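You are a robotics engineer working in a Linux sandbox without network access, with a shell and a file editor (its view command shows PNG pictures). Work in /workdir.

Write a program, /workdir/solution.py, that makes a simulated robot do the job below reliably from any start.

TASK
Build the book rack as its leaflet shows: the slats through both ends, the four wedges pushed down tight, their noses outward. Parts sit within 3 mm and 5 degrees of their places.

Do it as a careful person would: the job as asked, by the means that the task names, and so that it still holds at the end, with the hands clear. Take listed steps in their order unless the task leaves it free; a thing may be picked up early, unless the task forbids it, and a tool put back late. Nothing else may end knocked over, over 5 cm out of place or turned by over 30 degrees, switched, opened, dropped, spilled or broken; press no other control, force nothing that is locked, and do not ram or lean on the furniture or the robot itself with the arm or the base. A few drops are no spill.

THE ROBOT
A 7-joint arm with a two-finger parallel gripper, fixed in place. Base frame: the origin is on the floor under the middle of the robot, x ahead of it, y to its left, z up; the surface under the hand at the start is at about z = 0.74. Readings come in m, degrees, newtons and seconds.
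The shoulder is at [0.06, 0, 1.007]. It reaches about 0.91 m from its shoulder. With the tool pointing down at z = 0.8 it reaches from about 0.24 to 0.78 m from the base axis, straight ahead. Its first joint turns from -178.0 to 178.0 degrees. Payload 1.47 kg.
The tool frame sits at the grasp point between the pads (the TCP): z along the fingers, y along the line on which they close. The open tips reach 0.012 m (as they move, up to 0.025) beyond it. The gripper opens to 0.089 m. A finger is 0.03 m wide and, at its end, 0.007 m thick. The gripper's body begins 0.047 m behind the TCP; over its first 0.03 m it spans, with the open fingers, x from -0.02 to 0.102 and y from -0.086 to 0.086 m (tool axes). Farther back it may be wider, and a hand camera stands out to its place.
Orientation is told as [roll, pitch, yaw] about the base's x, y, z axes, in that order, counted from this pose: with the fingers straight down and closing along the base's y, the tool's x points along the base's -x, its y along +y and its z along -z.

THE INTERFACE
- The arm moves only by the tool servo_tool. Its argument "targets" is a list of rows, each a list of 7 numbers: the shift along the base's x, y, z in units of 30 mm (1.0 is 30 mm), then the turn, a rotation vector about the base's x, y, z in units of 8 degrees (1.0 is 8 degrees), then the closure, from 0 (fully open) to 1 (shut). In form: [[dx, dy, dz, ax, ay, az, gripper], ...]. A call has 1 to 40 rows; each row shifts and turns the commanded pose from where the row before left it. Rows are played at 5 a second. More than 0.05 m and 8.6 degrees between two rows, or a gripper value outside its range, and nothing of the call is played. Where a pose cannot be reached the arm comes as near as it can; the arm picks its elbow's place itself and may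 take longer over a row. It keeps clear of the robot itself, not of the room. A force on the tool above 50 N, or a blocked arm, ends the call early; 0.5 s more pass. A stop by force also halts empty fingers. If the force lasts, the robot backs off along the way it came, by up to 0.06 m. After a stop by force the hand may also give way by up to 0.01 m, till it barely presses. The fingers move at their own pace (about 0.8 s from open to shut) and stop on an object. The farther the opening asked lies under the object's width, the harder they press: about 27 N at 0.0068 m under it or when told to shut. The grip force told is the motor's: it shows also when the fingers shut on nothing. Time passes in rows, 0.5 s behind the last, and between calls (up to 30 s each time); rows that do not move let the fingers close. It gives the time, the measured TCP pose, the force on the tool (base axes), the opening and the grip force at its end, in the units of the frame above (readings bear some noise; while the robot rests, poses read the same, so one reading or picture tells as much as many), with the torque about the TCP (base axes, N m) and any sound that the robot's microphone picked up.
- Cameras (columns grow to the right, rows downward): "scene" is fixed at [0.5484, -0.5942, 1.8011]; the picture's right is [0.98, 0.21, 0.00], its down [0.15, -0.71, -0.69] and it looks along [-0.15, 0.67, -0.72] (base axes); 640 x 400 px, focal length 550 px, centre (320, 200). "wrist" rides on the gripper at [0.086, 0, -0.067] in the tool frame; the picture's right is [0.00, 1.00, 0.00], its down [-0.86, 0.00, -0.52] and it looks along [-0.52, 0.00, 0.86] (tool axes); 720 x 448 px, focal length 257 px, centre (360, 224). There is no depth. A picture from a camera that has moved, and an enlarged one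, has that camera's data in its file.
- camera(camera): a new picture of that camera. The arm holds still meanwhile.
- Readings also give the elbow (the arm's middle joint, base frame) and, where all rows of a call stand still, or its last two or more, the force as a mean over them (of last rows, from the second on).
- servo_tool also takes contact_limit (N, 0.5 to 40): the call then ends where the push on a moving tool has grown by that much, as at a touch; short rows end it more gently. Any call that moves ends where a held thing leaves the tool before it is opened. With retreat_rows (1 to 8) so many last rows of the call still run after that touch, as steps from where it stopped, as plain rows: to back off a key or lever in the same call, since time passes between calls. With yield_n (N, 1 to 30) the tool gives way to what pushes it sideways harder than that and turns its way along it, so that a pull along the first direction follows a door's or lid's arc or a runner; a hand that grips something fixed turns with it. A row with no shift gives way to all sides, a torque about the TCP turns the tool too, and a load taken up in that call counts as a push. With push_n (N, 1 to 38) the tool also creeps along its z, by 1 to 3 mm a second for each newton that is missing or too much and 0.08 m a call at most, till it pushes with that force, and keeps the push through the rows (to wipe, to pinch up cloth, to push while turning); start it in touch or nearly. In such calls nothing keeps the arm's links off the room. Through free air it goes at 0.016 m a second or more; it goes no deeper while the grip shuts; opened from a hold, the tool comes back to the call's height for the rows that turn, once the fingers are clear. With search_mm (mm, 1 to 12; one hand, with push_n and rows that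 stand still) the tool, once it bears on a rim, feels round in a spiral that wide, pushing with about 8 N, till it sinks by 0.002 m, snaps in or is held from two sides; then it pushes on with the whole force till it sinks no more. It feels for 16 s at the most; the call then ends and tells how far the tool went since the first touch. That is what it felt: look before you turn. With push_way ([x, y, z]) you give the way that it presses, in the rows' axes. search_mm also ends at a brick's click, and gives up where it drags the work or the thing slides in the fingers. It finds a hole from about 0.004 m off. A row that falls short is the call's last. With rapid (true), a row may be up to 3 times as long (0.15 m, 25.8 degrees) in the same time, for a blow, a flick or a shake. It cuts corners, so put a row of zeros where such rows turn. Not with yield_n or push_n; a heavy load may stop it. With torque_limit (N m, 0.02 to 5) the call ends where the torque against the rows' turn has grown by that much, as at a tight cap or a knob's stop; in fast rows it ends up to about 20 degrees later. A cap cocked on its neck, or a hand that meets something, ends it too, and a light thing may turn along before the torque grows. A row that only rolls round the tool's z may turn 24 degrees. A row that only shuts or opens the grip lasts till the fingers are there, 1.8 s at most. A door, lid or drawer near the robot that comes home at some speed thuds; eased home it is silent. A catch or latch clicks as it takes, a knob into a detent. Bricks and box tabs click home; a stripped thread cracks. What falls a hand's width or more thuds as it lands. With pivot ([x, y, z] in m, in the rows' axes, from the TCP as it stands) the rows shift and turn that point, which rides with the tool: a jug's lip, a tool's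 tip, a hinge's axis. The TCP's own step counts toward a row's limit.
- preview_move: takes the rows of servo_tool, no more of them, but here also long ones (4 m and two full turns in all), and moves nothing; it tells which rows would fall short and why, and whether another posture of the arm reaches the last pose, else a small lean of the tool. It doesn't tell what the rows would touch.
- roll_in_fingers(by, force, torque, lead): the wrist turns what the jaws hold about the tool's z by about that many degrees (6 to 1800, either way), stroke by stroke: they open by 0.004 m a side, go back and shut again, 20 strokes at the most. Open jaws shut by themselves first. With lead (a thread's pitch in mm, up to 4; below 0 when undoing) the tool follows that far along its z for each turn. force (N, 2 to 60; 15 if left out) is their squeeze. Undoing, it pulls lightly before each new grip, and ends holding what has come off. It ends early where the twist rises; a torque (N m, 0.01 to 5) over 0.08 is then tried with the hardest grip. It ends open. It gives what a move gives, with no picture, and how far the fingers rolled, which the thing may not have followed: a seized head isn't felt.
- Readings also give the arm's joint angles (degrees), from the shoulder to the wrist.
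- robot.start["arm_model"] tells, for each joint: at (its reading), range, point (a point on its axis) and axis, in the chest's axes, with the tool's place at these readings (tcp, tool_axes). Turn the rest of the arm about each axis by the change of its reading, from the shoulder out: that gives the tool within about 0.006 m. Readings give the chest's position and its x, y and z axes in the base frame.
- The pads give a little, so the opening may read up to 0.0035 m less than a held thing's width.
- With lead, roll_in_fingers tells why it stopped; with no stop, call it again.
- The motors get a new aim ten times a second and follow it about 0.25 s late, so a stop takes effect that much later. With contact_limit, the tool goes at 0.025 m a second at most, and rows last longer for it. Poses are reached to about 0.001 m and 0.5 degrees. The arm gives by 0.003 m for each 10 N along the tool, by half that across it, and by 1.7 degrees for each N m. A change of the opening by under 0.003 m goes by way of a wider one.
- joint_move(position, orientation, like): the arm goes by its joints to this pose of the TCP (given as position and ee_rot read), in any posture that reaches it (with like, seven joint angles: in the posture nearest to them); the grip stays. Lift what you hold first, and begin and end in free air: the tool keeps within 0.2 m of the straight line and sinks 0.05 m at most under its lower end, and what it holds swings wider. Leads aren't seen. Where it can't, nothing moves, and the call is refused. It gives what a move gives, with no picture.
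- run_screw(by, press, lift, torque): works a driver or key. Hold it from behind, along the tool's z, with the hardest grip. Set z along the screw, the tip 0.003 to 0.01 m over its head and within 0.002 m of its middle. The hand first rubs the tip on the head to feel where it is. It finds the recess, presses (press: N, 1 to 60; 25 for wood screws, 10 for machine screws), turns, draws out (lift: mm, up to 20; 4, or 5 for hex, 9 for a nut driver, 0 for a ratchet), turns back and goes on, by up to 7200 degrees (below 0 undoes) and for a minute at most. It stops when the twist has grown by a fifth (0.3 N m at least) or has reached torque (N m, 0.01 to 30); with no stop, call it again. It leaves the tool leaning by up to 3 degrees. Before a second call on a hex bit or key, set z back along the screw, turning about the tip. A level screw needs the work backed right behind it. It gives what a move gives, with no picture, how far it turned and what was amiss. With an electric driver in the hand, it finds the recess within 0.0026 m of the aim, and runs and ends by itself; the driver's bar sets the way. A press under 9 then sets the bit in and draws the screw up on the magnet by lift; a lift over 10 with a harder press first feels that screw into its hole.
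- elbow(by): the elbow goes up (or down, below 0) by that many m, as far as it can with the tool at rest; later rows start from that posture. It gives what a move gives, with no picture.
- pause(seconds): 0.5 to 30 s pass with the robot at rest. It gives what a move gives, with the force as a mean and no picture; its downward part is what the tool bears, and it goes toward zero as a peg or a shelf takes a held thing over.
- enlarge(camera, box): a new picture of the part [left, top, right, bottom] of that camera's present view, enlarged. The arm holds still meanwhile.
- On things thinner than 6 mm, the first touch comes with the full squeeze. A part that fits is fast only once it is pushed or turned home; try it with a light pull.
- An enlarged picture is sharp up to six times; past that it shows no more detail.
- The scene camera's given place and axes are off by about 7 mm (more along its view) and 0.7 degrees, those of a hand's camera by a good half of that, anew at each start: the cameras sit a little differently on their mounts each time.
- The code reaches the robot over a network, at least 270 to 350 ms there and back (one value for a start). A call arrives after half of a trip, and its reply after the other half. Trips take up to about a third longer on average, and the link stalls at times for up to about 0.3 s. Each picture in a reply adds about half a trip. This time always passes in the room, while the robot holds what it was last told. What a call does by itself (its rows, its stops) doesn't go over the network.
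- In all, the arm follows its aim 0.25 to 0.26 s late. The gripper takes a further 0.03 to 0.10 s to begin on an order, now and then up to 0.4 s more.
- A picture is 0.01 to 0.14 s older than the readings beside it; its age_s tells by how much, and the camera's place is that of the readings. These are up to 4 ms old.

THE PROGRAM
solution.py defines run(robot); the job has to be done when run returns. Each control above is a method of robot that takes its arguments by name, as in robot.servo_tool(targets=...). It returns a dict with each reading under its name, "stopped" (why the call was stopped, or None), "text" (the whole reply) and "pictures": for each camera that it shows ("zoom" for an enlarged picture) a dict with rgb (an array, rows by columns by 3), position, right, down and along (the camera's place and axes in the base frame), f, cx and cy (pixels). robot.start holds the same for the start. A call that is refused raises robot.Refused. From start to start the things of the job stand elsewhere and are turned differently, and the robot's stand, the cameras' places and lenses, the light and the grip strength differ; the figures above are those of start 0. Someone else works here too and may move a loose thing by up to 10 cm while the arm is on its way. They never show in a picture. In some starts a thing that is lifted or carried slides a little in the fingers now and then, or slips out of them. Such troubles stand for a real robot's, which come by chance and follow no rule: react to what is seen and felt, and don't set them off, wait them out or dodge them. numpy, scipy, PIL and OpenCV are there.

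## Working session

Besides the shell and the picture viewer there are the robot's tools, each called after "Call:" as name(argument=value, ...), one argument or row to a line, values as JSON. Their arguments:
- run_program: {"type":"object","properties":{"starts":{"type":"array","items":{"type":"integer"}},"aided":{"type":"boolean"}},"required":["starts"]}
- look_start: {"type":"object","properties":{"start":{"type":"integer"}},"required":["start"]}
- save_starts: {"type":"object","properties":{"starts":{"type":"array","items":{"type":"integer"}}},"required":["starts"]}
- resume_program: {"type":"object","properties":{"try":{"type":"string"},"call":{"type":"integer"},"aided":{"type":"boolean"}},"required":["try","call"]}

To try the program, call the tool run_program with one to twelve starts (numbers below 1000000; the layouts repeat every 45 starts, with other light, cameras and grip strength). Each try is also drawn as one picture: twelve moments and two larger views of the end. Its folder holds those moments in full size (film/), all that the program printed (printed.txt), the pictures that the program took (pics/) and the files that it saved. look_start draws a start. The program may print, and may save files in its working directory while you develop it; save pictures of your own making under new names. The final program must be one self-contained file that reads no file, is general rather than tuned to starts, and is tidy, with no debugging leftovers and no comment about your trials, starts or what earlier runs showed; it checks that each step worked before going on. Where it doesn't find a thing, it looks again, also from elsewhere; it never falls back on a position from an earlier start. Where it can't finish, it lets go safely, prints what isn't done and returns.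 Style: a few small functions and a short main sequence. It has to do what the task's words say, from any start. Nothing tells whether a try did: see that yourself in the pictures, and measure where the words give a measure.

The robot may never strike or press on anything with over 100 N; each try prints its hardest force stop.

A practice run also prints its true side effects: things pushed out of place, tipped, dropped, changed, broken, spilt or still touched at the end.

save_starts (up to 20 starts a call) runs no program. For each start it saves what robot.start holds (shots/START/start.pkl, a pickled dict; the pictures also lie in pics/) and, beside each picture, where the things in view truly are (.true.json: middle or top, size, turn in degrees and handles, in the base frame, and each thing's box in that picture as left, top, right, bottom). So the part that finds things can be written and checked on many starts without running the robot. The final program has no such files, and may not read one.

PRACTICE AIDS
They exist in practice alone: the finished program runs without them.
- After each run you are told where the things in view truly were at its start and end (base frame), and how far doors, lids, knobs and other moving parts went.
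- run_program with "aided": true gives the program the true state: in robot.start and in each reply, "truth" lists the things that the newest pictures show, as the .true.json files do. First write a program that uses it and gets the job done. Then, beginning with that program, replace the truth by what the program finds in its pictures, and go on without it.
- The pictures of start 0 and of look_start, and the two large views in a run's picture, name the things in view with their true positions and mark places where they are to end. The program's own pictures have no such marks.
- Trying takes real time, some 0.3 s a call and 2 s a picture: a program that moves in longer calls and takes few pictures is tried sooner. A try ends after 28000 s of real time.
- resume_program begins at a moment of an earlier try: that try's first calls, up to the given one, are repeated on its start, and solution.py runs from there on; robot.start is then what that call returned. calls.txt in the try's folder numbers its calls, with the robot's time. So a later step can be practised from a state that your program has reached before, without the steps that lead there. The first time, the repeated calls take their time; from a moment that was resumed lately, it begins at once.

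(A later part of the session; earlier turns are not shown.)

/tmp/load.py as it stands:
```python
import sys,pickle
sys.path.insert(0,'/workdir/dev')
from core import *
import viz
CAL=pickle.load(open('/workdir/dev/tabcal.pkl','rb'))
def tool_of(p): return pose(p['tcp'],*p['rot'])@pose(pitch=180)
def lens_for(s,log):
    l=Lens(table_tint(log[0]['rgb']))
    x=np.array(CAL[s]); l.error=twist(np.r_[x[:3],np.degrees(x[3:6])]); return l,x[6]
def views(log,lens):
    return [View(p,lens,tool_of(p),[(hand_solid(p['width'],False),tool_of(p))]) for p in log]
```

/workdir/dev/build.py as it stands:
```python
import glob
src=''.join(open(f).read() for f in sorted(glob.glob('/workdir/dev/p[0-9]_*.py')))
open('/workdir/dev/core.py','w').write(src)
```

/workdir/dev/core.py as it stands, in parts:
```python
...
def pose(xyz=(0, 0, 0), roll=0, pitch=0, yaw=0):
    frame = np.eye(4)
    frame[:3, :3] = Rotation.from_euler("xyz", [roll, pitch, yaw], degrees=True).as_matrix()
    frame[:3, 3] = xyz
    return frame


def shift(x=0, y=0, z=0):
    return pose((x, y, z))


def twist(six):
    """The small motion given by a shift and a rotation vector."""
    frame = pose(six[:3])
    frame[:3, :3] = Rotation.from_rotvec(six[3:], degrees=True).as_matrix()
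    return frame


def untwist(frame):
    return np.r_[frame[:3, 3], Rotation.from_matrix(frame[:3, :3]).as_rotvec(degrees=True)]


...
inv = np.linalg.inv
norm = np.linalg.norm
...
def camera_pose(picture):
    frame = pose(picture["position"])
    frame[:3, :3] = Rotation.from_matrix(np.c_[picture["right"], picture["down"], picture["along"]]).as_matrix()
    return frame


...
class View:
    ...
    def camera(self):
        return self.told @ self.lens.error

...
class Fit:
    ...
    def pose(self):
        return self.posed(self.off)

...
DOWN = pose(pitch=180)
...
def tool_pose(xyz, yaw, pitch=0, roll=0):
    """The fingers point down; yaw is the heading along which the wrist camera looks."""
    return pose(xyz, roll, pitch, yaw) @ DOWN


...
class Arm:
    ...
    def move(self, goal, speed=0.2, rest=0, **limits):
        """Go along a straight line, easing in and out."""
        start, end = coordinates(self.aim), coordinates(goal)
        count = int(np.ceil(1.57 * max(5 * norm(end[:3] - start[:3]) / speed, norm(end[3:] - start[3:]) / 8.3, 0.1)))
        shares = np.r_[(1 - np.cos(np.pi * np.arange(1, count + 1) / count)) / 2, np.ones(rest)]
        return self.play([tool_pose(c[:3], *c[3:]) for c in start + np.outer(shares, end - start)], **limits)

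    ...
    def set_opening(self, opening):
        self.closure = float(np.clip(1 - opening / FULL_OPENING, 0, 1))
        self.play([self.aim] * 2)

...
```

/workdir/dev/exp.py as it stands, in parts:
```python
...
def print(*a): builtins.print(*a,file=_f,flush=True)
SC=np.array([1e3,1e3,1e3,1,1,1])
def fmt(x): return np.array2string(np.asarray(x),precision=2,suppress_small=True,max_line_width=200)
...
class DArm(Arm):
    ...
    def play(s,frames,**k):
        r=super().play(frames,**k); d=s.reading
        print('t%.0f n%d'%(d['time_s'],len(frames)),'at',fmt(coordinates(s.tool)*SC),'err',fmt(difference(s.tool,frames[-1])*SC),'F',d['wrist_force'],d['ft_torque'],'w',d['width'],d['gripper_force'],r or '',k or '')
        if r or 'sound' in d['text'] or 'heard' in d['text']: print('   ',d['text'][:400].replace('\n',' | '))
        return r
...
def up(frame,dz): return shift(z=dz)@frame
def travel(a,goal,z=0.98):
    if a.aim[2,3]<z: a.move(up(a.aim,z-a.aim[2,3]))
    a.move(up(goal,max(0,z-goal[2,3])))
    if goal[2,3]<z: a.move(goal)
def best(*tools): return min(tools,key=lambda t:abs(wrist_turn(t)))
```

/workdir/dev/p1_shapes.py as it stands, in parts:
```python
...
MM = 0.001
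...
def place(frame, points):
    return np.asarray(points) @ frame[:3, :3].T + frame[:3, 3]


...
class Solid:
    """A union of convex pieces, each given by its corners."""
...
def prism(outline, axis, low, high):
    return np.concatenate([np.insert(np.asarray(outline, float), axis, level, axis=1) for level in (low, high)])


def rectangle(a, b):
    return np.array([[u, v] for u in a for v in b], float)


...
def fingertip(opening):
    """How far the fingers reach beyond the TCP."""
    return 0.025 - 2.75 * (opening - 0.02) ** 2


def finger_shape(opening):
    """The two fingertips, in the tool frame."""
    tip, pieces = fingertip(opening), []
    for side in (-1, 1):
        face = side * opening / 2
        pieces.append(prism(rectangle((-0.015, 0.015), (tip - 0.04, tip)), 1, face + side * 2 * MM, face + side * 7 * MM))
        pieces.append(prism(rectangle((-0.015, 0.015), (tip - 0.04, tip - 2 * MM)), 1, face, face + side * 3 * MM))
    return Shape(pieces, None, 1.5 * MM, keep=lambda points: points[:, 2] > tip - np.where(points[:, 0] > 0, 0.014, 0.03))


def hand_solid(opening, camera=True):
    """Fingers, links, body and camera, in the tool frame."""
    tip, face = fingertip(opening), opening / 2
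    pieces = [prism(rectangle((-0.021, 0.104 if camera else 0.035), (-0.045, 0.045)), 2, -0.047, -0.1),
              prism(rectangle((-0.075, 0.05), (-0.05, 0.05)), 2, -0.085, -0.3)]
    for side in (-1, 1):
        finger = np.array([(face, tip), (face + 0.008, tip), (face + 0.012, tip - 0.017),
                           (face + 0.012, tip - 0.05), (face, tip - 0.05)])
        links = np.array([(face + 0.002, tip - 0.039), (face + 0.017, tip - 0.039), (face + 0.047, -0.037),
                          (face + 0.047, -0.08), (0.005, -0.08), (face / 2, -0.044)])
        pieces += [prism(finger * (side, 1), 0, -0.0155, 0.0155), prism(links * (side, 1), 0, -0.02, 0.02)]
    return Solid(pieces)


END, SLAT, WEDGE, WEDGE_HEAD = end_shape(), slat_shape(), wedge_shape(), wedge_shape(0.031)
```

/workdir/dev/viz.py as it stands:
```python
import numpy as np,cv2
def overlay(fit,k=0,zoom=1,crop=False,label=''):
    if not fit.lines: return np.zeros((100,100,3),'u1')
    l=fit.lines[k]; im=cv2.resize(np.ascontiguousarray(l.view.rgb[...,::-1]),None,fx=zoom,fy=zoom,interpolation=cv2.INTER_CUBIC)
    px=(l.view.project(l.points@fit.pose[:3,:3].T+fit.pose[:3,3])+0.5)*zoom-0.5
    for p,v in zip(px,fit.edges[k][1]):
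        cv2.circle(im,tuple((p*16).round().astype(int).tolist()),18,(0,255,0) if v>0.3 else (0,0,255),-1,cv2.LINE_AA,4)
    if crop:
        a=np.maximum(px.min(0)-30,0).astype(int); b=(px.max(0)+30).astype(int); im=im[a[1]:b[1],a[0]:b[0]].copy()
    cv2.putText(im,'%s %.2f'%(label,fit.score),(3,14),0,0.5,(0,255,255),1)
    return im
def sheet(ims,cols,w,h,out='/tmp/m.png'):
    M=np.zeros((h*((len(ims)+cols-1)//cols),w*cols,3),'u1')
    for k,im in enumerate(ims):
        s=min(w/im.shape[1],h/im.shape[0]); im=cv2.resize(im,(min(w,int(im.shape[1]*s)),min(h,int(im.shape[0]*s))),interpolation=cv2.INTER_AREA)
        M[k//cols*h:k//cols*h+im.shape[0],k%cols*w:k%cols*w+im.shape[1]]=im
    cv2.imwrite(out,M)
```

View /tmp/m.png

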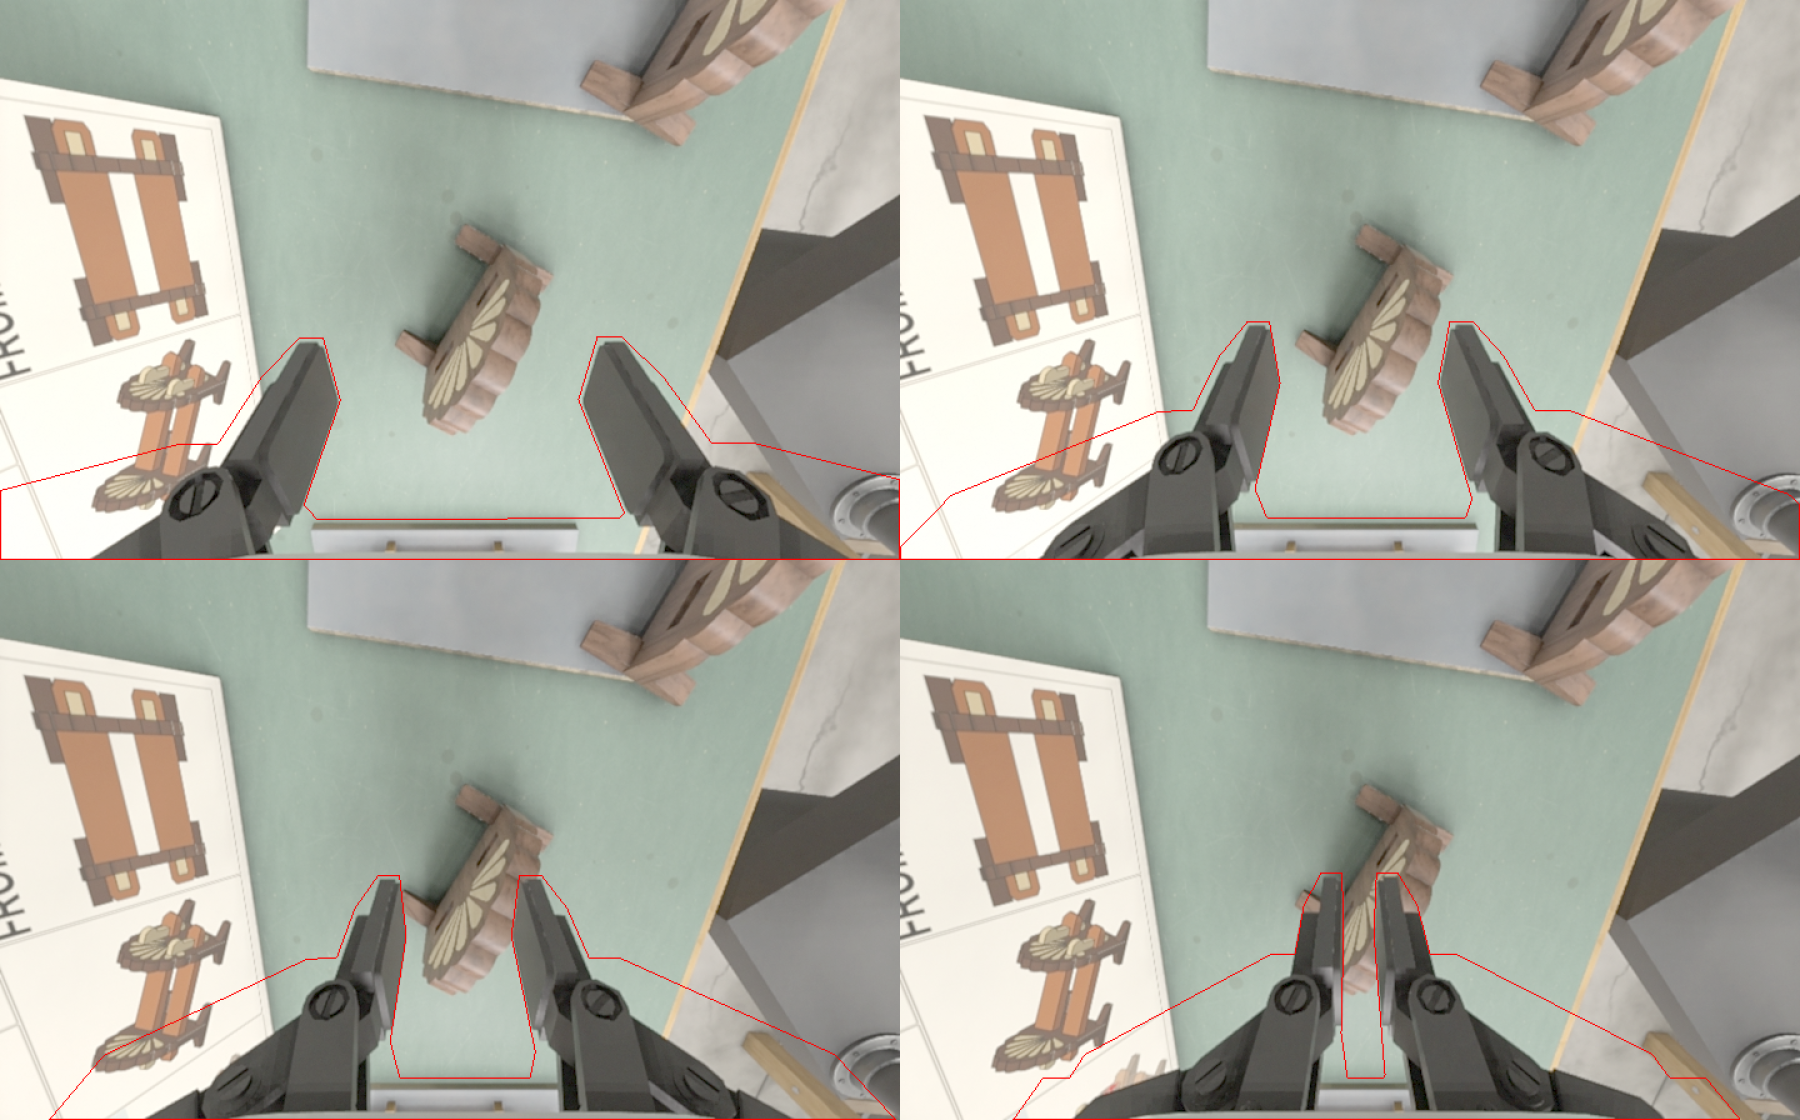

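```bash
cat > /tmp/b.py <<'E'
exec(open('/tmp/load.py').read())
ims=[]
for s in range(20):
    d=pickle.load(open(f'/workdir/shots/{s}/start.pkl','rb')); p=d['pictures']['wrist']
    m=inv(pose(d['position'],*d['ee_rot'])@DOWN)@camera_pose(p)
    col=p['rgb'][:,340:380].astype(float).mean(1); g=norm(col[2:]-col[:-2],axis=1)
    print(s,(m[:3,3]*1e3).round(1),'edge',385+np.argmax(g[384:]), (untwist(twist(np.r_[CAL[s][:3],0,0,0]))[:3]*1e3).round(1) if s in CAL else '')
    ims.append(p['rgb'][248:,:,::-1].copy())
viz.sheet(ims,4,450,125)
E
rm -f /tmp/m.png; python3 /tmp/b.py
```

```text
0 [ 86.2   0.2 -67.8] edge 416 
1 [ 86.6  -0.2 -68.5] edge 434 [ 2.7 -1.1 -2. ]
2 [ 86.5  -0.3 -68.3] edge 386 
3 [ 88.2  -0.1 -67.7] edge 394 
4 [ 86.4  -0.2 -68.5] edge 408 
5 [ 84.8  -0.2 -65.7] edge 415 
6 [ 86.5  -0.2 -68.9] edge 418 
7 [ 86.8   0.  -68.8] edge 429 
8 [ 86.5   0.4 -68.7] edge 441 
9 [ 86.4  -0.2 -68.3] edge 441 
10 [ 86.6  -0.1 -68.7] edge 444 
11 [ 86.4  -0.2 -68.4] edge 429 [-2.7  1.   1.3]
12 [ 86.6   0.1 -68.5] edge 402 [ 2.5  3.3 -8.6]
13 [ 86.5  -0.3 -68.4] edge 444 
14 [ 86.5  -0.2 -68.6] edge 441 
15 [ 86.7   0.1 -69. ] edge 437 
16 [ 86.7   0.  -68.5] edge 437 
17 [ 86.5   0.  -68.3] edge 445 [-0.2  0.4  1.2]
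18 [ 86.3   0.  -68.7] edge 428 
19 [ 86.7   0.1 -68.4] edge 437 
```

View /tmp/m.png

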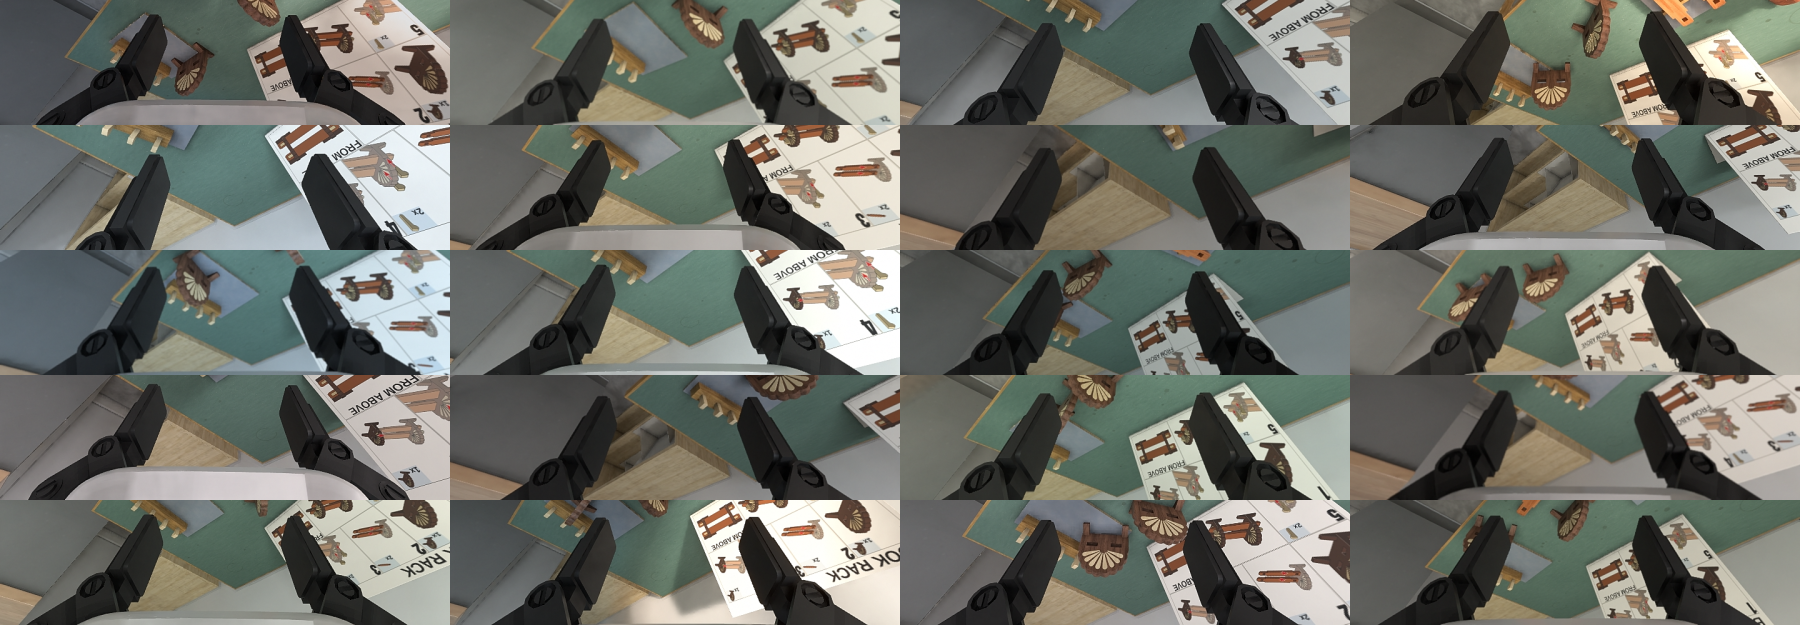

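```bash
cd /workdir/dev; python3 - <<'E'
s=open('p1_shapes.py').read()
a=s.index('def finger_shape'); b=s.index('END, SLAT, WEDGE, WEDGE_HEAD')
s=s[:a]+'''def hand_solid(opening, camera=True):
    """Fingers, links, body and camera, in the tool frame."""
    tip, face = fingertip(opening), opening / 2
    pieces = [prism(rectangle((-0.021, 0.104 if camera else 0.025), (-0.045, 0.045)), 2, -0.047, -0.1),
              prism(rectangle((-0.075, 0.05), (-0.05, 0.05)), 2, -0.085, -0.3)]
    finger = np.array([(0, 0), (7.5, 0), (12, -18), (12, -50), (0, -50)]) * MM + (face, tip)
    links = np.r_[np.array([(3, -41), (14, -41), (43, -75)]) * MM + (face, tip), [(face + 0.043, -0.08), (0.005, -0.08)]]
    for side in (-1, 1):
        pieces += [prism(finger * (side, 1), 0, -0.0155, 0.0155), prism(links * (side, 1), 0, -0.019, 0.019)]
    return Solid(pieces)


'''+s[b:]
open('p1_shapes.py','w').write(s)
E
python3 build.py
cat > ../solution.py <<'E'
import sys
sys.path.insert(0,'/workdir/dev')
from exp import *
def run(robot):
    a=DArm(robot,11)
    def mean(tag,t=8):
        r=robot.pause(seconds=t); print('MEAN',tag,r['wrist_force'],r['ft_torque'],r['position'],r['gripper_force']); return np.array(r['wrist_force'])
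    T=robot.start['truth']
    E=[t for t in T if t['name']=='rack end']; S=[t for t in T if t['name']=='slat']
    e=E[0]; end=pose((*e['centre'][:2],.7405),yaw=e['yaw'])
    grip=best(*[tool_pose(place(end,(0,0,.105)),e['yaw']+s) for s in(90,-90)])
    a.set_opening(.05)
    travel(a,up(grip,.1)); mean('empty')
    r=robot.camera(camera='wrist'); print('mount',fmt(untwist(inv(pose(r['position'],*r['ee_rot'])@DOWN)@camera_pose(r['pictures']['wrist']))*SC),fmt(untwist(a.mount)*SC))
    a.move(grip,speed=.1); a.set_opening(0)
    held=inv(a.tool)@end
    a.move(up(a.aim,.05),speed=.1,rest=3); mean('end')
    site=pose((.385,.34,.7405),yaw=135)
    goal=best(site@inv(held),site@pose(yaw=180)@inv(held))
    a.move(up(goal,.05)); a.move(up(goal,.004),speed=.1)
    a.move(up(goal,-.003),contact_limit=4); a.set_opening(.06)
    a.move(up(a.aim,.1))
    s=S[1]
    slat=pose(s['centre'],yaw=s['yaw']+180)
    rel=tool_pose((0,0,fingertip(.042)-.002),0)
    travel(a,up(slat@rel,.1)); a.move(slat@rel,speed=.1); a.set_opening(0)
    a.move(up(a.aim,.05),speed=.1,rest=3); mean('slat')
    for name,spot,way in (('table',tool_pose((.25,.43,.775),-135),-135),('slat',tool_pose((*S[0]['centre'][:2],.808),51-90),51)):
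        travel(a,spot,z=.9)
        a.move(up(a.aim,-.02),contact_limit=6); mean(name+' touch',2)
        a.move(up(a.aim,-.003),speed=.01); mean(name+' press',2)
        for k in (1,1,-1,-1):
            a.move(pose(pose(yaw=way)[:3,0]*k*.006)@a.aim,speed=.01); f=mean(name+' slid',2); print('  mu',np.hypot(f[0],f[1])/f[2])
    a.move(up(a.aim,.05))
    for w in (.040,.0405,.039,.038,.037):
        a.set_opening(w); mean('w%.4f'%w,1)
E
```

```text
(no output)
```

Call:
run_program(
  starts=[11],
  aided=true,
)

```text
start 11: the program crashed; ended at 16 s after 5 calls; force stops 0; side effects: none; picture: runs/012_start11/film.png
truly, at the start (base frame, m): rack end middle [0.357, 0.375, 0.802], turned -159.0 degrees; rack end middle [0.435, 0.126, 0.811], turned 24.0 degrees; slat middle [0.068, 0.64, 0.767], turned 51.0 degrees; slat middle [0.134, 0.587, 0.767], turned 51.0 degrees; wedge middle [0.524, 0.064, 0.782], turned -47.0 degrees; wedge middle [0.564, 0.102, 0.782], turned -47.0 degrees; wedge middle [0.605, 0.139, 0.782], turned -47.0 degrees; wedge middle [0.645, 0.177, 0.782], turned -47.0 degrees; slat board middle [0.101, 0.614, 0.75], turned -39.0 degrees; duster middle [-0.115, 0.732, 0.758], its own corners [[-0.116, 0.819, 0.741], [-0.004, 0.764, 0.753], [-0.161, 0.6, 0.741], [-0.22, 0.778, 0.741]], 34% lying open
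truly, at the end (base frame, m): rack end middle [0.357, 0.375, 0.802], turned -159.0 degrees; rack end middle [0.435, 0.126, 0.811], turned 24.0 degrees; slat middle [0.068, 0.64, 0.767], turned 51.0 degrees; slat middle [0.134, 0.587, 0.767], turned 51.0 degrees; wedge middle [0.524, 0.064, 0.782], turned -47.0 degrees; wedge middle [0.564, 0.102, 0.782], turned -47.0 degrees; wedge middle [0.605, 0.139, 0.782], turned -47.0 degrees; wedge middle [0.645, 0.177, 0.782], turned -47.0 degrees; book rack leaflet middle [0.508, 0.638, 0.873], turned -41.0 degrees; wedge board middle [0.551, 0.182, 0.759], turned -47.0 degrees; slat board middle [0.101, 0.614, 0.75], turned -39.0 degrees
Traceback (most recent call last):
  File "solution.py", line 14, in run
    r=robot.camera(camera='wrist'); print('mount',fmt(untwist(inv(pose(r['position'],*r['ee_rot'])@DOWN)@camera_pose(r['pictures']['wrist']))*SC),fmt(untwist(a.mount)*SC))
                                                                       ~^^^^^^^^^^^^
KeyError: 'position'
```

```bash
cd /workdir/runs/012_start11; grep -E "MEAN|mu|mount|stopp" log.txt | cut -c1-200; tail -12 log.txt | cut -c1-200
```

```text
MEAN empty [0.2, -0.1, -1.0] [-0.03, -0.03, 0.0] [0.3566, 0.375, 0.9463] 0.2
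t2 n2 at [  64.7  477.4 1080.6    0.    -0.     0. ] err [ 0.2 -0.1 -0.2  0.   0.   0. ] F [0.5, 0.8, -0.5] [0.01, 0.02, -0.01] w 0.0499 0.1  
t5 n14 at [356.6 375.7 980.3 -68.7   0.1  -0.1] err [-0.4   0.7   0.3   0.06  0.13  0.3 ] F [-0.3, -0.1, -0.5] [0.0, 0.0, 0.03] w 0.0499 0.0  
t6 n2 at [356.4 375.5 946.  -68.7  -0.   -0.1] err [-0.6   0.5   0.5  -0.04  0.09  0.3 ] F [1.4, -0.1, 0.3] [0.01, -0.02, 0.03] w 0.0499 0.1  
MEAN empty [0.2, -0.1, -1.0] [-0.03, -0.03, 0.0] [0.3566, 0.375, 0.9463] 0.2
```

```bash
cd /workdir; sed -i "s/inv(pose(r\['position'\],\*r\['ee_rot'\])@DOWN)/inv(pose(robot.pause(seconds=1)['position'],*a.reading['ee_rot'])@DOWN)/; s/def mean(tag,t=8):/def mean(tag,t=8):\n        if t>4: print('  MEAN',[robot.pause(seconds=3)['wrist_force'] for i in range(4)])/" solution.py
```

```text
(no output)
```

Call:
run_program(
  starts=[11],
  aided=true,
)

```text
start 11: the program ran to its end; ended at 196 s after 75 calls; force stops 0; side effects: book slat1 is still touched; picture: runs/013_start11/film.png
truly, at the start (base frame, m): rack end middle [0.357, 0.375, 0.802], turned -159.0 degrees; rack end middle [0.435, 0.126, 0.811], turned 24.0 degrees; slat middle [0.068, 0.64, 0.767], turned 51.0 degrees; slat middle [0.134, 0.587, 0.767], turned 51.0 degrees; wedge middle [0.524, 0.064, 0.782], turned -47.0 degrees; wedge middle [0.564, 0.102, 0.782], turned -47.0 degrees; wedge middle [0.605, 0.139, 0.782], turned -47.0 degrees; wedge middle [0.645, 0.177, 0.782], turned -47.0 degrees; slat board middle [0.101, 0.614, 0.75], turned -39.0 degrees; duster middle [-0.115, 0.732, 0.758], its own corners [[-0.116, 0.819, 0.741], [-0.004, 0.764, 0.753], [-0.161, 0.6, 0.741], [-0.22, 0.778, 0.741]], 34% lying open
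truly, at the end (base frame, m): rack end middle [0.385, 0.339, 0.802], turned 135.0 degrees; rack end middle [0.435, 0.126, 0.811], turned 24.0 degrees; slat middle [0.068, 0.64, 0.767], turned 51.0 degrees; slat middle [0.068, 0.641, 0.825], turned 141.0 degrees; wedge middle [0.524, 0.064, 0.782], turned -47.0 degrees; wedge middle [0.564, 0.102, 0.782], turned -47.0 degrees; wedge middle [0.605, 0.139, 0.782], turned -47.0 degrees; wedge middle [0.645, 0.177, 0.782], turned -47.0 degrees; slat board middle [0.101, 0.614, 0.75], turned -39.0 degrees; duster middle [-0.115, 0.732, 0.758], its own corners [[-0.116, 0.819, 0.741], [-0.004, 0.764, 0.753], [-0.161, 0.6, 0.741], [-0.22, 0.778, 0.741]], 34% lying open; orange t-shirt middle [0.046, 0.861, 0.783], its own corners (two of the hem, then the upper outer ends) [[0.118, 0.801, 0.744], [0.027, 0.856, 0.742], [0.193, 0.895, 0.752], [0.044, 0.769, 0.741]], the middle of its top edge [-0.009, 0.962, 0.744], 12% lying open; book rack leaflet middle [0.508, 0.638, 0.873], turned -41.0 degrees
```

```bash
cd /workdir/runs/013_start11; grep -E "MEAN|mu|mount|stopp" log.txt | cut -c1-200; tail -12 log.txt | cut -c1-200
```

```text
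  MEAN [[0.2, -0.1, -1.0], [-0.1, 0.4, -0.5], [-0.1, -0.7, -0.8], [0.6, 0.8, -0.3]]
MEAN empty [0.4, 0.3, -0.3] [-0.04, 0.03, 0.02] [0.357, 0.375, 0.946] 0.1
mount [ 86.49   0.04 -68.4  -24.36 -24.43  87.65] [ 86.4   -0.2  -68.4  -24.38 -24.38  87.67]
  MEAN [[0.7, 0.0, -3.2], [0.8, 0.3, -2.4], [-0.9, 0.7, -1.7], [-1.0, 0.0, -2.2]]
MEAN end [0.1, -0.6, -2.3] [0.02, -0.01, 0.02] [0.3561, 0.3748, 0.8954] 27.8
t70 n1 at [ 385.1  340.   844.6 -134.8   -0.    -0.2] err [-0.21 -0.03  3.    0.14  0.14  0.1 ] F [0.1, -0.6, 1.2] [-0.22, 0.2, 0.0] w 0.0179 27.8 stopped in row 1: the force on the tool changed by as
  MEAN [[0.1, 0.1, -0.1], [0.5, 0.8, -0.9], [0.0, -0.2, -0.2], [0.3, -0.5, -0.6]]
MEAN slat [-0.1, 0.8, -1.5] [-0.01, 0.0, -0.03] [0.133, 0.5864, 0.8384] 27.7
t117 n1 at [ 250.6  428.9  766.7 -135.     0.2    0.2] err [ 0.6  -1.1  11.7   0.   -0.28 -0.  ] F [0.2, -0.3, 0.1] [0.08, 0.01, 0.0] w 0.042 27.6 stopped in row 1: the force on the tool changed by as
MEAN table touch [0.1, 0.8, 0.3] [0.07, -0.04, 0.0] [0.2506, 0.429, 0.7667] 27.9
MEAN table press [-0.3, -1.9, 4.5] [-0.14, 0.18, 0.06] [0.2508, 0.4295, 0.7667] 27.4
MEAN table slid [1.7, -0.1, 2.7] [0.15, -0.17, -0.08] [0.2461, 0.4264, 0.7662] 27.8
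  mu 0.6307180135528296
MEAN table slid [-0.5, -0.6, 1.9] [0.26, -0.18, 0.01] [0.2415, 0.4217, 0.7658] 27.8
  mu 0.41106577241613973
MEAN table slid [0.2, -0.1, 2.0] [0.22, -0.2, -0.06] [0.2456, 0.4246, 0.7656] 27.9
  mu 0.1118033988749895
MEAN table slid [0.0, -0.1, 2.8] [-0.19, 0.21, -0.01] [0.2502, 0.4302, 0.7652] 27.6
  mu 0.03571428571428572
t153 n1 at [ 65.8 641.4 798.2 -39.2  -0.3  -0.1] err [-2.2   1.4  10.2  -0.27 -0.17 -0.2 ] F [0.9, -0.8, 0.1] [-0.01, -0.01, -0.02] w 0.042 27.8 stopped in row 1: the force on the tool changed by as m
MEAN slat touch [-0.9, -0.3, 2.9] [0.06, 0.0, 0.01] [0.0651, 0.6408, 0.7982] 27.5
MEAN slat press [-1.5, -1.9, 7.2] [0.06, 0.11, 0.0] [0.0661, 0.6415, 0.7978] 27.4
MEAN slat slid [-1.8, -2.4, 8.4] [-0.05, 0.06, 0.02] [0.0697, 0.647, 0.7979] 28.0
  mu 0.35714285714285715
MEAN slat slid [-2.3, -1.0, 8.2] [-0.04, 0.07, 0.04] [0.0735, 0.6517, 0.7979] 27.8
  mu 0.30585210253620615
MEAN slat slid [1.6, 1.8, 6.0] [-0.02, 0.13, -0.03] [0.073, 0.6467, 0.7979] 27.8
  mu 0.4013864859597432
MEAN slat slid [2.2, 1.7, 6.0] [-0.01, 0.15, 0.0] [0.0695, 0.6427, 0.7977] 27.2
  mu 0.4633812924819281
MEAN w0.0400 [0.1, 0.0, -0.8] [-0.02, 0.0, 0.03] [0.0679, 0.6408, 0.8439] 7.2
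MEAN w0.0405 [-0.8, 0.2, -0.9] [0.0, -0.03, 0.01] [0.0679, 0.6407, 0.8443] 5.1
MEAN w0.0390 [0.0, 0.4, -0.1] [0.0, 0.01, 0.01] [0.0679, 0.6408, 0.8441] 10.9
MEAN w0.0380 [-0.6, -0.1, -1.1] [0.02, 0.01, -0.01] [0.0679, 0.6408, 0.8441] 10.2
MEAN w0.0370 [0.3, -0.1, -1.0] [-0.03, 0.01, 0.0] [0.0679, 0.6408, 0.8439] 16.2
  mu 0.4633812924819281
t180 n2 at [ 67.9 640.8 844.6 -39.1  -0.2  -0.1] err [ 2.1  -0.6  -0.6   0.06  0.08  0.1 ] F [-0.1, 0.1, -0.2] [0.0, 0.01, 0.03] w 0.042 26.8  
t181 n2 at [ 67.9 640.8 843.9 -39.1  -0.2  -0.1] err [ 2.1  -0.6  -1.3   0.06  0.08  0.1 ] F [-0.1, -0.2, -0.3] [0.02, -0.02, 0.02] w 0.042 7.3  
MEAN w0.0400 [0.1, 0.0, -0.8] [-0.02, 0.0, 0.03] [0.0679, 0.6408, 0.8439] 7.2
t184 n2 at [ 67.9 640.8 844.4 -39.1  -0.2  -0.1] err [ 2.1  -0.6  -0.8   0.06  0.08  0.1 ] F [0.5, -0.3, -1.1] [0.01, 0.03, 0.01] w 0.042 5.1  
MEAN w0.0405 [-0.8, 0.2, -0.9] [0.0, -0.03, 0.01] [0.0679, 0.6407, 0.8443] 5.1
t188 n2 at [ 67.9 640.7 844.  -39.1  -0.2  -0.1] err [ 2.1  -0.7  -1.2   0.06  0.08  0.1 ] F [-0.2, -0.3, -0.2] [0.05, 0.03, -0.02] w 0.042 10.9  
MEAN w0.0390 [0.0, 0.4, -0.1] [0.0, 0.01, 0.01] [0.0679, 0.6408, 0.8441] 10.9
t191 n2 at [ 67.9 640.8 844.1 -39.1  -0.2  -0.1] err [ 2.1  -0.6  -1.1   0.06  0.08  0.1 ] F [0.9, 0.0, -1.6] [0.02, 0.0, 0.02] w 0.042 11.1  
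MEAN w0.0380 [-0.6, -0.1, -1.1] [0.02, 0.01, -0.01] [0.0679, 0.6408, 0.8441] 10.2
t194 n2 at [ 67.9 640.7 843.8 -39.1  -0.2  -0.1] err [ 2.1  -0.7  -1.4   0.06  0.08  0.1 ] F [0.1, 0.2, -0.4] [0.01, -0.03, 0.0] w 0.042 16.6  
MEAN w0.0370 [0.3, -0.1, -1.0] [-0.03, 0.01, 0.0] [0.0679, 0.6408, 0.8439] 16.2
```

```bash
cd /workdir; grep -n "" runs/013_start11/calls.txt | sed -n 20,32p; cat > solution.py <<'E'
import sys
sys.path.insert(0,'/workdir/dev')
from exp import *
def run(robot):
    a=DArm(robot,11)
    g=tool_pose((.29,.42,.9),-45)
    a.move(g,rest=3)
    def show(tag):
        d=a.reading; p=robot.camera(camera='wrist')['pictures']['wrist'] if 0 else None
        print('Q',tag,fmt(untwist(inv(a.aim)@a.tool)*SC),d['joint angles'])
    for name,six,n in (('fwd',(-.0004,0,0,0,0,0),10),('back',(.0004,0,0,0,0,0),8),('yaw',(0,0,0,0,0,.1),10),('pitch',(0,0,0,0,.1,0),10),('z',(0,0,.0003,0,0,0),8)):
        for i in range(n):
            a.play([a.aim@twist(np.array(six))]*2); show(name)
    for sp in (.01,.03,.1):
        for k in (1,1,-1,-1):
            a.move(a.aim@shift(-.025*k),speed=sp); show('line %.2f'%sp)
E
```

```text
20:20 68.6 s servo_tool
21:21 69.9 s servo_tool
22:22 71.6 s servo_tool
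23:23 73.2 s servo_tool
24:24 74.4 s servo_tool
25:25 78.0 s servo_tool
26:26 79.7 s servo_tool
27:27 82.1 s servo_tool
28:28 83.8 s servo_tool
29:29 86.0 s servo_tool
30:30 89.8 s pause
31:31 93.6 s pause
32:32 97.5 s pause
```

Call:
resume_program(
  try="013_start11",
  call=24,
  aided=true,
)

```text
start 11: the program ran to its end; ended at 170 s after 59 calls; force stops 0; side effects: none; picture: runs/014_start11/film.png
truly, at the start (base frame, m): rack end middle [0.357, 0.375, 0.802], turned -159.0 degrees; rack end middle [0.435, 0.126, 0.811], turned 24.0 degrees; slat middle [0.068, 0.64, 0.767], turned 51.0 degrees; slat middle [0.134, 0.587, 0.767], turned 51.0 degrees; wedge middle [0.524, 0.064, 0.782], turned -47.0 degrees; wedge middle [0.564, 0.102, 0.782], turned -47.0 degrees; wedge middle [0.605, 0.139, 0.782], turned -47.0 degrees; wedge middle [0.645, 0.177, 0.782], turned -47.0 degrees; slat board middle [0.101, 0.614, 0.75], turned -39.0 degrees; duster middle [-0.115, 0.732, 0.758], its own corners [[-0.116, 0.819, 0.741], [-0.004, 0.764, 0.753], [-0.161, 0.6, 0.741], [-0.22, 0.778, 0.741]], 34% lying open
truly, at the end (base frame, m): rack end middle [0.385, 0.339, 0.802], turned 135.0 degrees; rack end middle [0.435, 0.126, 0.811], turned 24.0 degrees; slat middle [0.068, 0.64, 0.767], turned 51.0 degrees; slat middle [0.134, 0.587, 0.767], turned 51.0 degrees; wedge middle [0.524, 0.064, 0.782], turned -47.0 degrees; wedge middle [0.564, 0.102, 0.782], turned -47.0 degrees; wedge middle [0.605, 0.139, 0.782], turned -47.0 degrees; wedge middle [0.645, 0.177, 0.782], turned -47.0 degrees; book rack leaflet middle [0.508, 0.638, 0.873], turned -41.0 degrees; slat board middle [0.101, 0.614, 0.75], turned -39.0 degrees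; wedge board middle [0.551, 0.182, 0.759], turned -47.0 degrees
```

```bash
cd /workdir/runs/; ls | tail -2; cd 014*; head -2 log.txt; grep -E "^Q" log.txt | cut -c1-200
```

```text
013_start11
014_start11
t79 n20 at [289.9 420.1 899.3 -45.3  -0.    0.1] err [-0.1   0.1  -0.7   0.07 -0.07 -0.3 ] F [0.1, 0.2, -0.5] [0.01, 0.05, -0.01] w 0.0888 0.0  
t80 n2 at [290.3 420.4 899.4 -45.2   0.    0.1] err [ 0.02  0.68 -0.6   0.07 -0.07 -0.2 ] F [-0.2, 0.3, -0.3] [0.0, 0.0, -0.04] w 0.0888 0.1  
Q fwd [ 0.47  0.49  0.6  -0.1  -0.    0.2 ] [72.0, 6.3, -10.9, 121.2, 1.5, 52.5, -74.6]
Q fwd [ 0.66  0.85  0.7  -0.1  -0.    0.3 ] [71.9, 6.4, -10.9, 121.1, 1.5, 52.6, -74.6]
Q fwd [-0.36  1.56  0.6  -0.1  -0.    0.3 ] [71.8, 6.4, -11.0, 121.0, 1.5, 52.6, -74.8]
Q fwd [ 0.54  0.78  0.7  -0.1  -0.    0.3 ] [71.9, 6.3, -11.0, 121.2, 1.4, 52.5, -74.7]
Q fwd [-0.26  0.28  0.6  -0.1  -0.    0.3 ] [71.8, 6.2, -11.0, 121.4, 1.4, 52.5, -74.7]
Q fwd [ 0.35  0.35  0.6  -0.1  -0.    0.3 ] [71.8, 6.2, -11.0, 121.3, 1.4, 52.5, -74.7]
Q fwd [ 0.61  0.21  1.7  -0.1  -0.    0.3 ] [71.8, 6.3, -11.0, 121.4, 1.5, 52.4, -74.8]
Q fwd [ 0.8   1.41  1.6  -0.1  -0.    0.3 ] [71.7, 6.4, -11.0, 121.2, 1.5, 52.4, -74.9]
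Q fwd [ 0.21  1.13  1.6  -0.1  -0.    0.3 ] [71.6, 6.3, -11.0, 121.4, 1.5, 52.4, -74.9]
Q fwd [-0.53  1.56  1.6  -0.1  -0.    0.3 ] [71.5, 6.4, -11.1, 121.3, 1.5, 52.4, -75.1]
Q back [-0.93  1.56  1.6  -0.1  -0.    0.3 ] [71.5, 6.4, -11.1, 121.3, 1.5, 52.4, -75.1]
Q back [-0.26  1.06  1.6  -0.1  -0.    0.3 ] [71.6, 6.3, -11.0, 121.4, 1.5, 52.4, -74.9]
Q back [-0.38  0.92  0.3  -0.1  -0.    0.3 ] [71.6, 6.2, -11.0, 121.3, 1.4, 52.5, -74.9]
Q back [-0.85  0.85  0.4  -0.1  -0.    0.3 ] [71.6, 6.2, -11.0, 121.3, 1.4, 52.5, -74.9]
Q back [-1.25  1.7   0.4  -0.1  -0.    0.3 ] [71.6, 6.4, -10.9, 121.1, 1.5, 52.6, -74.9]
Q back [-0.1   1.13  0.2  -0.1  -0.    0.2 ] [71.7, 6.3, -10.8, 121.2, 1.4, 52.6, -74.7]
Q back [-0.43  0.92  1.6  -0.1  -0.    0.3 ] [71.6, 6.4, -10.8, 121.2, 1.5, 52.4, -74.8]
Q back [-0.83  0.92  1.4  -0.1  -0.    0.3 ] [71.6, 6.4, -10.8, 121.2, 1.5, 52.4, -74.8]
Q yaw [-0.82  0.92  1.4  -0.1  -0.    0.2 ] [71.6, 6.4, -10.8, 121.2, 1.5, 52.4, -74.8]
Q yaw [ 0.17  1.48  1.3  -0.1  -0.    0.1 ] [71.7, 6.5, -10.8, 121.1, 1.5, 52.5, -74.7]
Q yaw [-0.11  1.49  0.2  -0.1   0.    0.  ] [71.7, 6.4, -10.8, 121.0, 1.4, 52.6, -74.6]
Q yaw [-0.11  1.49  0.4  -0.1   0.   -0.1 ] [71.7, 6.4, -10.8, 121.0, 1.5, 52.6, -74.6]
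Q yaw [-0.26  0.64  0.4  -0.1  -0.    0.3 ] [71.7, 6.3, -10.8, 121.2, 1.4, 52.6, -74.1]
Q yaw [-0.25  0.64  0.4  -0.1  -0.    0.2 ] [71.7, 6.3, -10.8, 121.2, 1.4, 52.6, -74.1]
Q yaw [-0.25  0.64  0.4  -0.1  -0.    0.1 ] [71.7, 6.3, -10.8, 121.2, 1.4, 52.6, -74.1]
Q yaw [-0.25  0.64  0.4  -0.1   0.    0.  ] [71.7, 6.3, -10.8, 121.2, 1.4, 52.6, -74.1]
Q yaw [-0.25  0.64  0.4  -0.1   0.   -0.1 ] [71.7, 6.3, -10.8, 121.2, 1.4, 52.6, -74.1]
Q yaw [-0.25  0.64  0.4  -0.1  -0.    0.3 ] [71.7, 6.3, -10.8, 121.2, 1.4, 52.6, -73.6]
Q pitch [-0.25  0.78 -0.9  -0.1  -0.1   0.3 ] [71.7, 6.2, -10.8, 121.1, 1.4, 52.7, -73.6]
Q pitch [-0.4  0.5  0.5 -0.1 -0.2  0.3] [71.7, 6.3, -10.8, 121.2, 1.4, 52.6, -73.6]
Q pitch [ 0.03  0.64 -0.2  -0.2  -0.    0.2 ] [71.6, 6.1, -10.7, 121.3, 1.7, 52.4, -73.9]
Q pitch [ 0.96  0.97 -0.19 -0.2  -0.1   0.2 ] [71.6, 6.2, -10.7, 121.2, 1.7, 52.5, -73.8]
Q pitch [ 0.82  0.98 -0.09 -0.2  -0.2   0.2 ] [71.6, 6.2, -10.7, 121.2, 1.7, 52.4, -73.9]
Q pitch [-0.18  1.13  0.5  -0.3   0.2   0.2 ] [71.4, 6.1, -10.7, 121.5, 2.3, 52.0, -74.5]
Q pitch [-0.04  0.99  0.5  -0.3  -0.    0.2 ] [71.4, 6.1, -10.7, 121.5, 2.2, 52.0, -74.5]
Q pitch [-0.04  0.99  0.5  -0.3  -0.1   0.2 ] [71.4, 6.1, -10.7, 121.5, 2.2, 52.0, -74.5]
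Q pitch [-0.04  0.99  0.5  -0.3  -0.2   0.2 ] [71.4, 6.1, -10.7, 121.5, 2.2, 52.0, -74.5]
Q pitch [-0.04  0.99  0.5  -0.3  -0.3   0.2 ] [71.4, 6.1, -10.7, 121.5, 2.2, 52.0, -74.5]
Q z [-0.04  0.99  0.2  -0.3  -0.3   0.2 ] [71.4, 6.1, -10.7, 121.5, 2.2, 52.0, -74.5]
Q z [-0.04  0.99 -0.1  -0.3  -0.3   0.2 ] [71.4, 6.1, -10.7, 121.5, 2.2, 52.0, -74.5]
Q z [ 0.28  0.07  0.61 -0.3  -0.3   0.2 ] [71.4, 6.0, -10.7, 121.8, 2.2, 51.8, -74.4]
Q z [-0.05  1.27  0.4  -0.3  -0.3   0.2 ] [71.3, 6.2, -10.7, 121.6, 2.3, 51.9, -74.5]
Q z [-0.06  1.13  0.1  -0.3  -0.3   0.2 ] [71.3, 6.2, -10.7, 121.6, 2.3, 51.9, -74.5]
Q z [-0.06  1.13 -0.2  -0.3  -0.3   0.2 ] [71.3, 6.2, -10.7, 121.6, 2.3, 51.9, -74.5]
Q z [ 0.86  1.61  0.42 -0.3  -0.3   0.2 ] [71.4, 6.4, -10.6, 121.5, 2.3, 51.7, -74.4]
Q z [ 0.78  1.54  0.11 -0.3  -0.3   0.2 ] [71.4, 6.4, -10.6, 121.6, 2.3, 51.7, -74.4]
Q line 0.01 [ 0.32  1.14 -0.03 -0.3  -0.3   0.2 ] [69.4, 5.1, -11.6, 123.2, 2.2, 51.4, -77.3]
Q line 0.01 [ 0.78  1.07 -0.86 -0.3  -0.3   0.2 ] [67.5, 4.1, -12.6, 124.3, 2.0, 51.3, -80.1]
Q line 0.01 [-0.34  0.09  0.06 -0.3  -0.3   0.2 ] [68.8, 4.9, -10.9, 123.4, 2.0, 51.3, -77.2]
Q line 0.01 [ 0.39  1.05  1.81 -0.2  -0.3   0.2 ] [70.0, 6.5, -9.3, 121.7, 2.1, 51.5, -74.3]
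Q line 0.03 [-0.48  1.36  1.16 -0.3  -0.2   0.2 ] [68.1, 5.2, -10.3, 123.2, 2.1, 51.2, -77.3]
Q line 0.03 [ 0.03  0.38  1.03 -0.3  -0.2   0.2 ] [66.3, 4.1, -11.4, 124.7, 1.9, 50.9, -80.1]
Q line 0.03 [-0.99  0.59  1.15 -0.3  -0.3   0.2 ] [67.6, 5.1, -9.8, 123.4, 1.9, 51.2, -77.2]
Q line 0.03 [-0.73  0.93  1.09 -0.3  -0.3   0.2 ] [68.9, 6.3, -8.3, 121.8, 2.0, 51.5, -74.3]
Q line 0.10 [-2.23 -0.16  2.43 -0.2  -0.2   0.1 ] [67.0, 5.0, -9.4, 123.7, 2.0, 51.0, -77.4]
Q line 0.10 [-2.72  0.21  0.68 -0.3  -0.2   0.2 ] [65.1, 4.0, -10.5, 124.8, 1.9, 50.9, -80.4]
Q line 0.10 [-0.81  1.58  0.05 -0.3  -0.3   0.2 ] [66.6, 5.1, -8.8, 123.1, 1.8, 51.4, -77.1]
Q line 0.10 [ 0.23 -0.5   1.3  -0.3  -0.3   0.2 ] [68.0, 6.1, -7.2, 122.1, 1.7, 51.4, -74.0]
```

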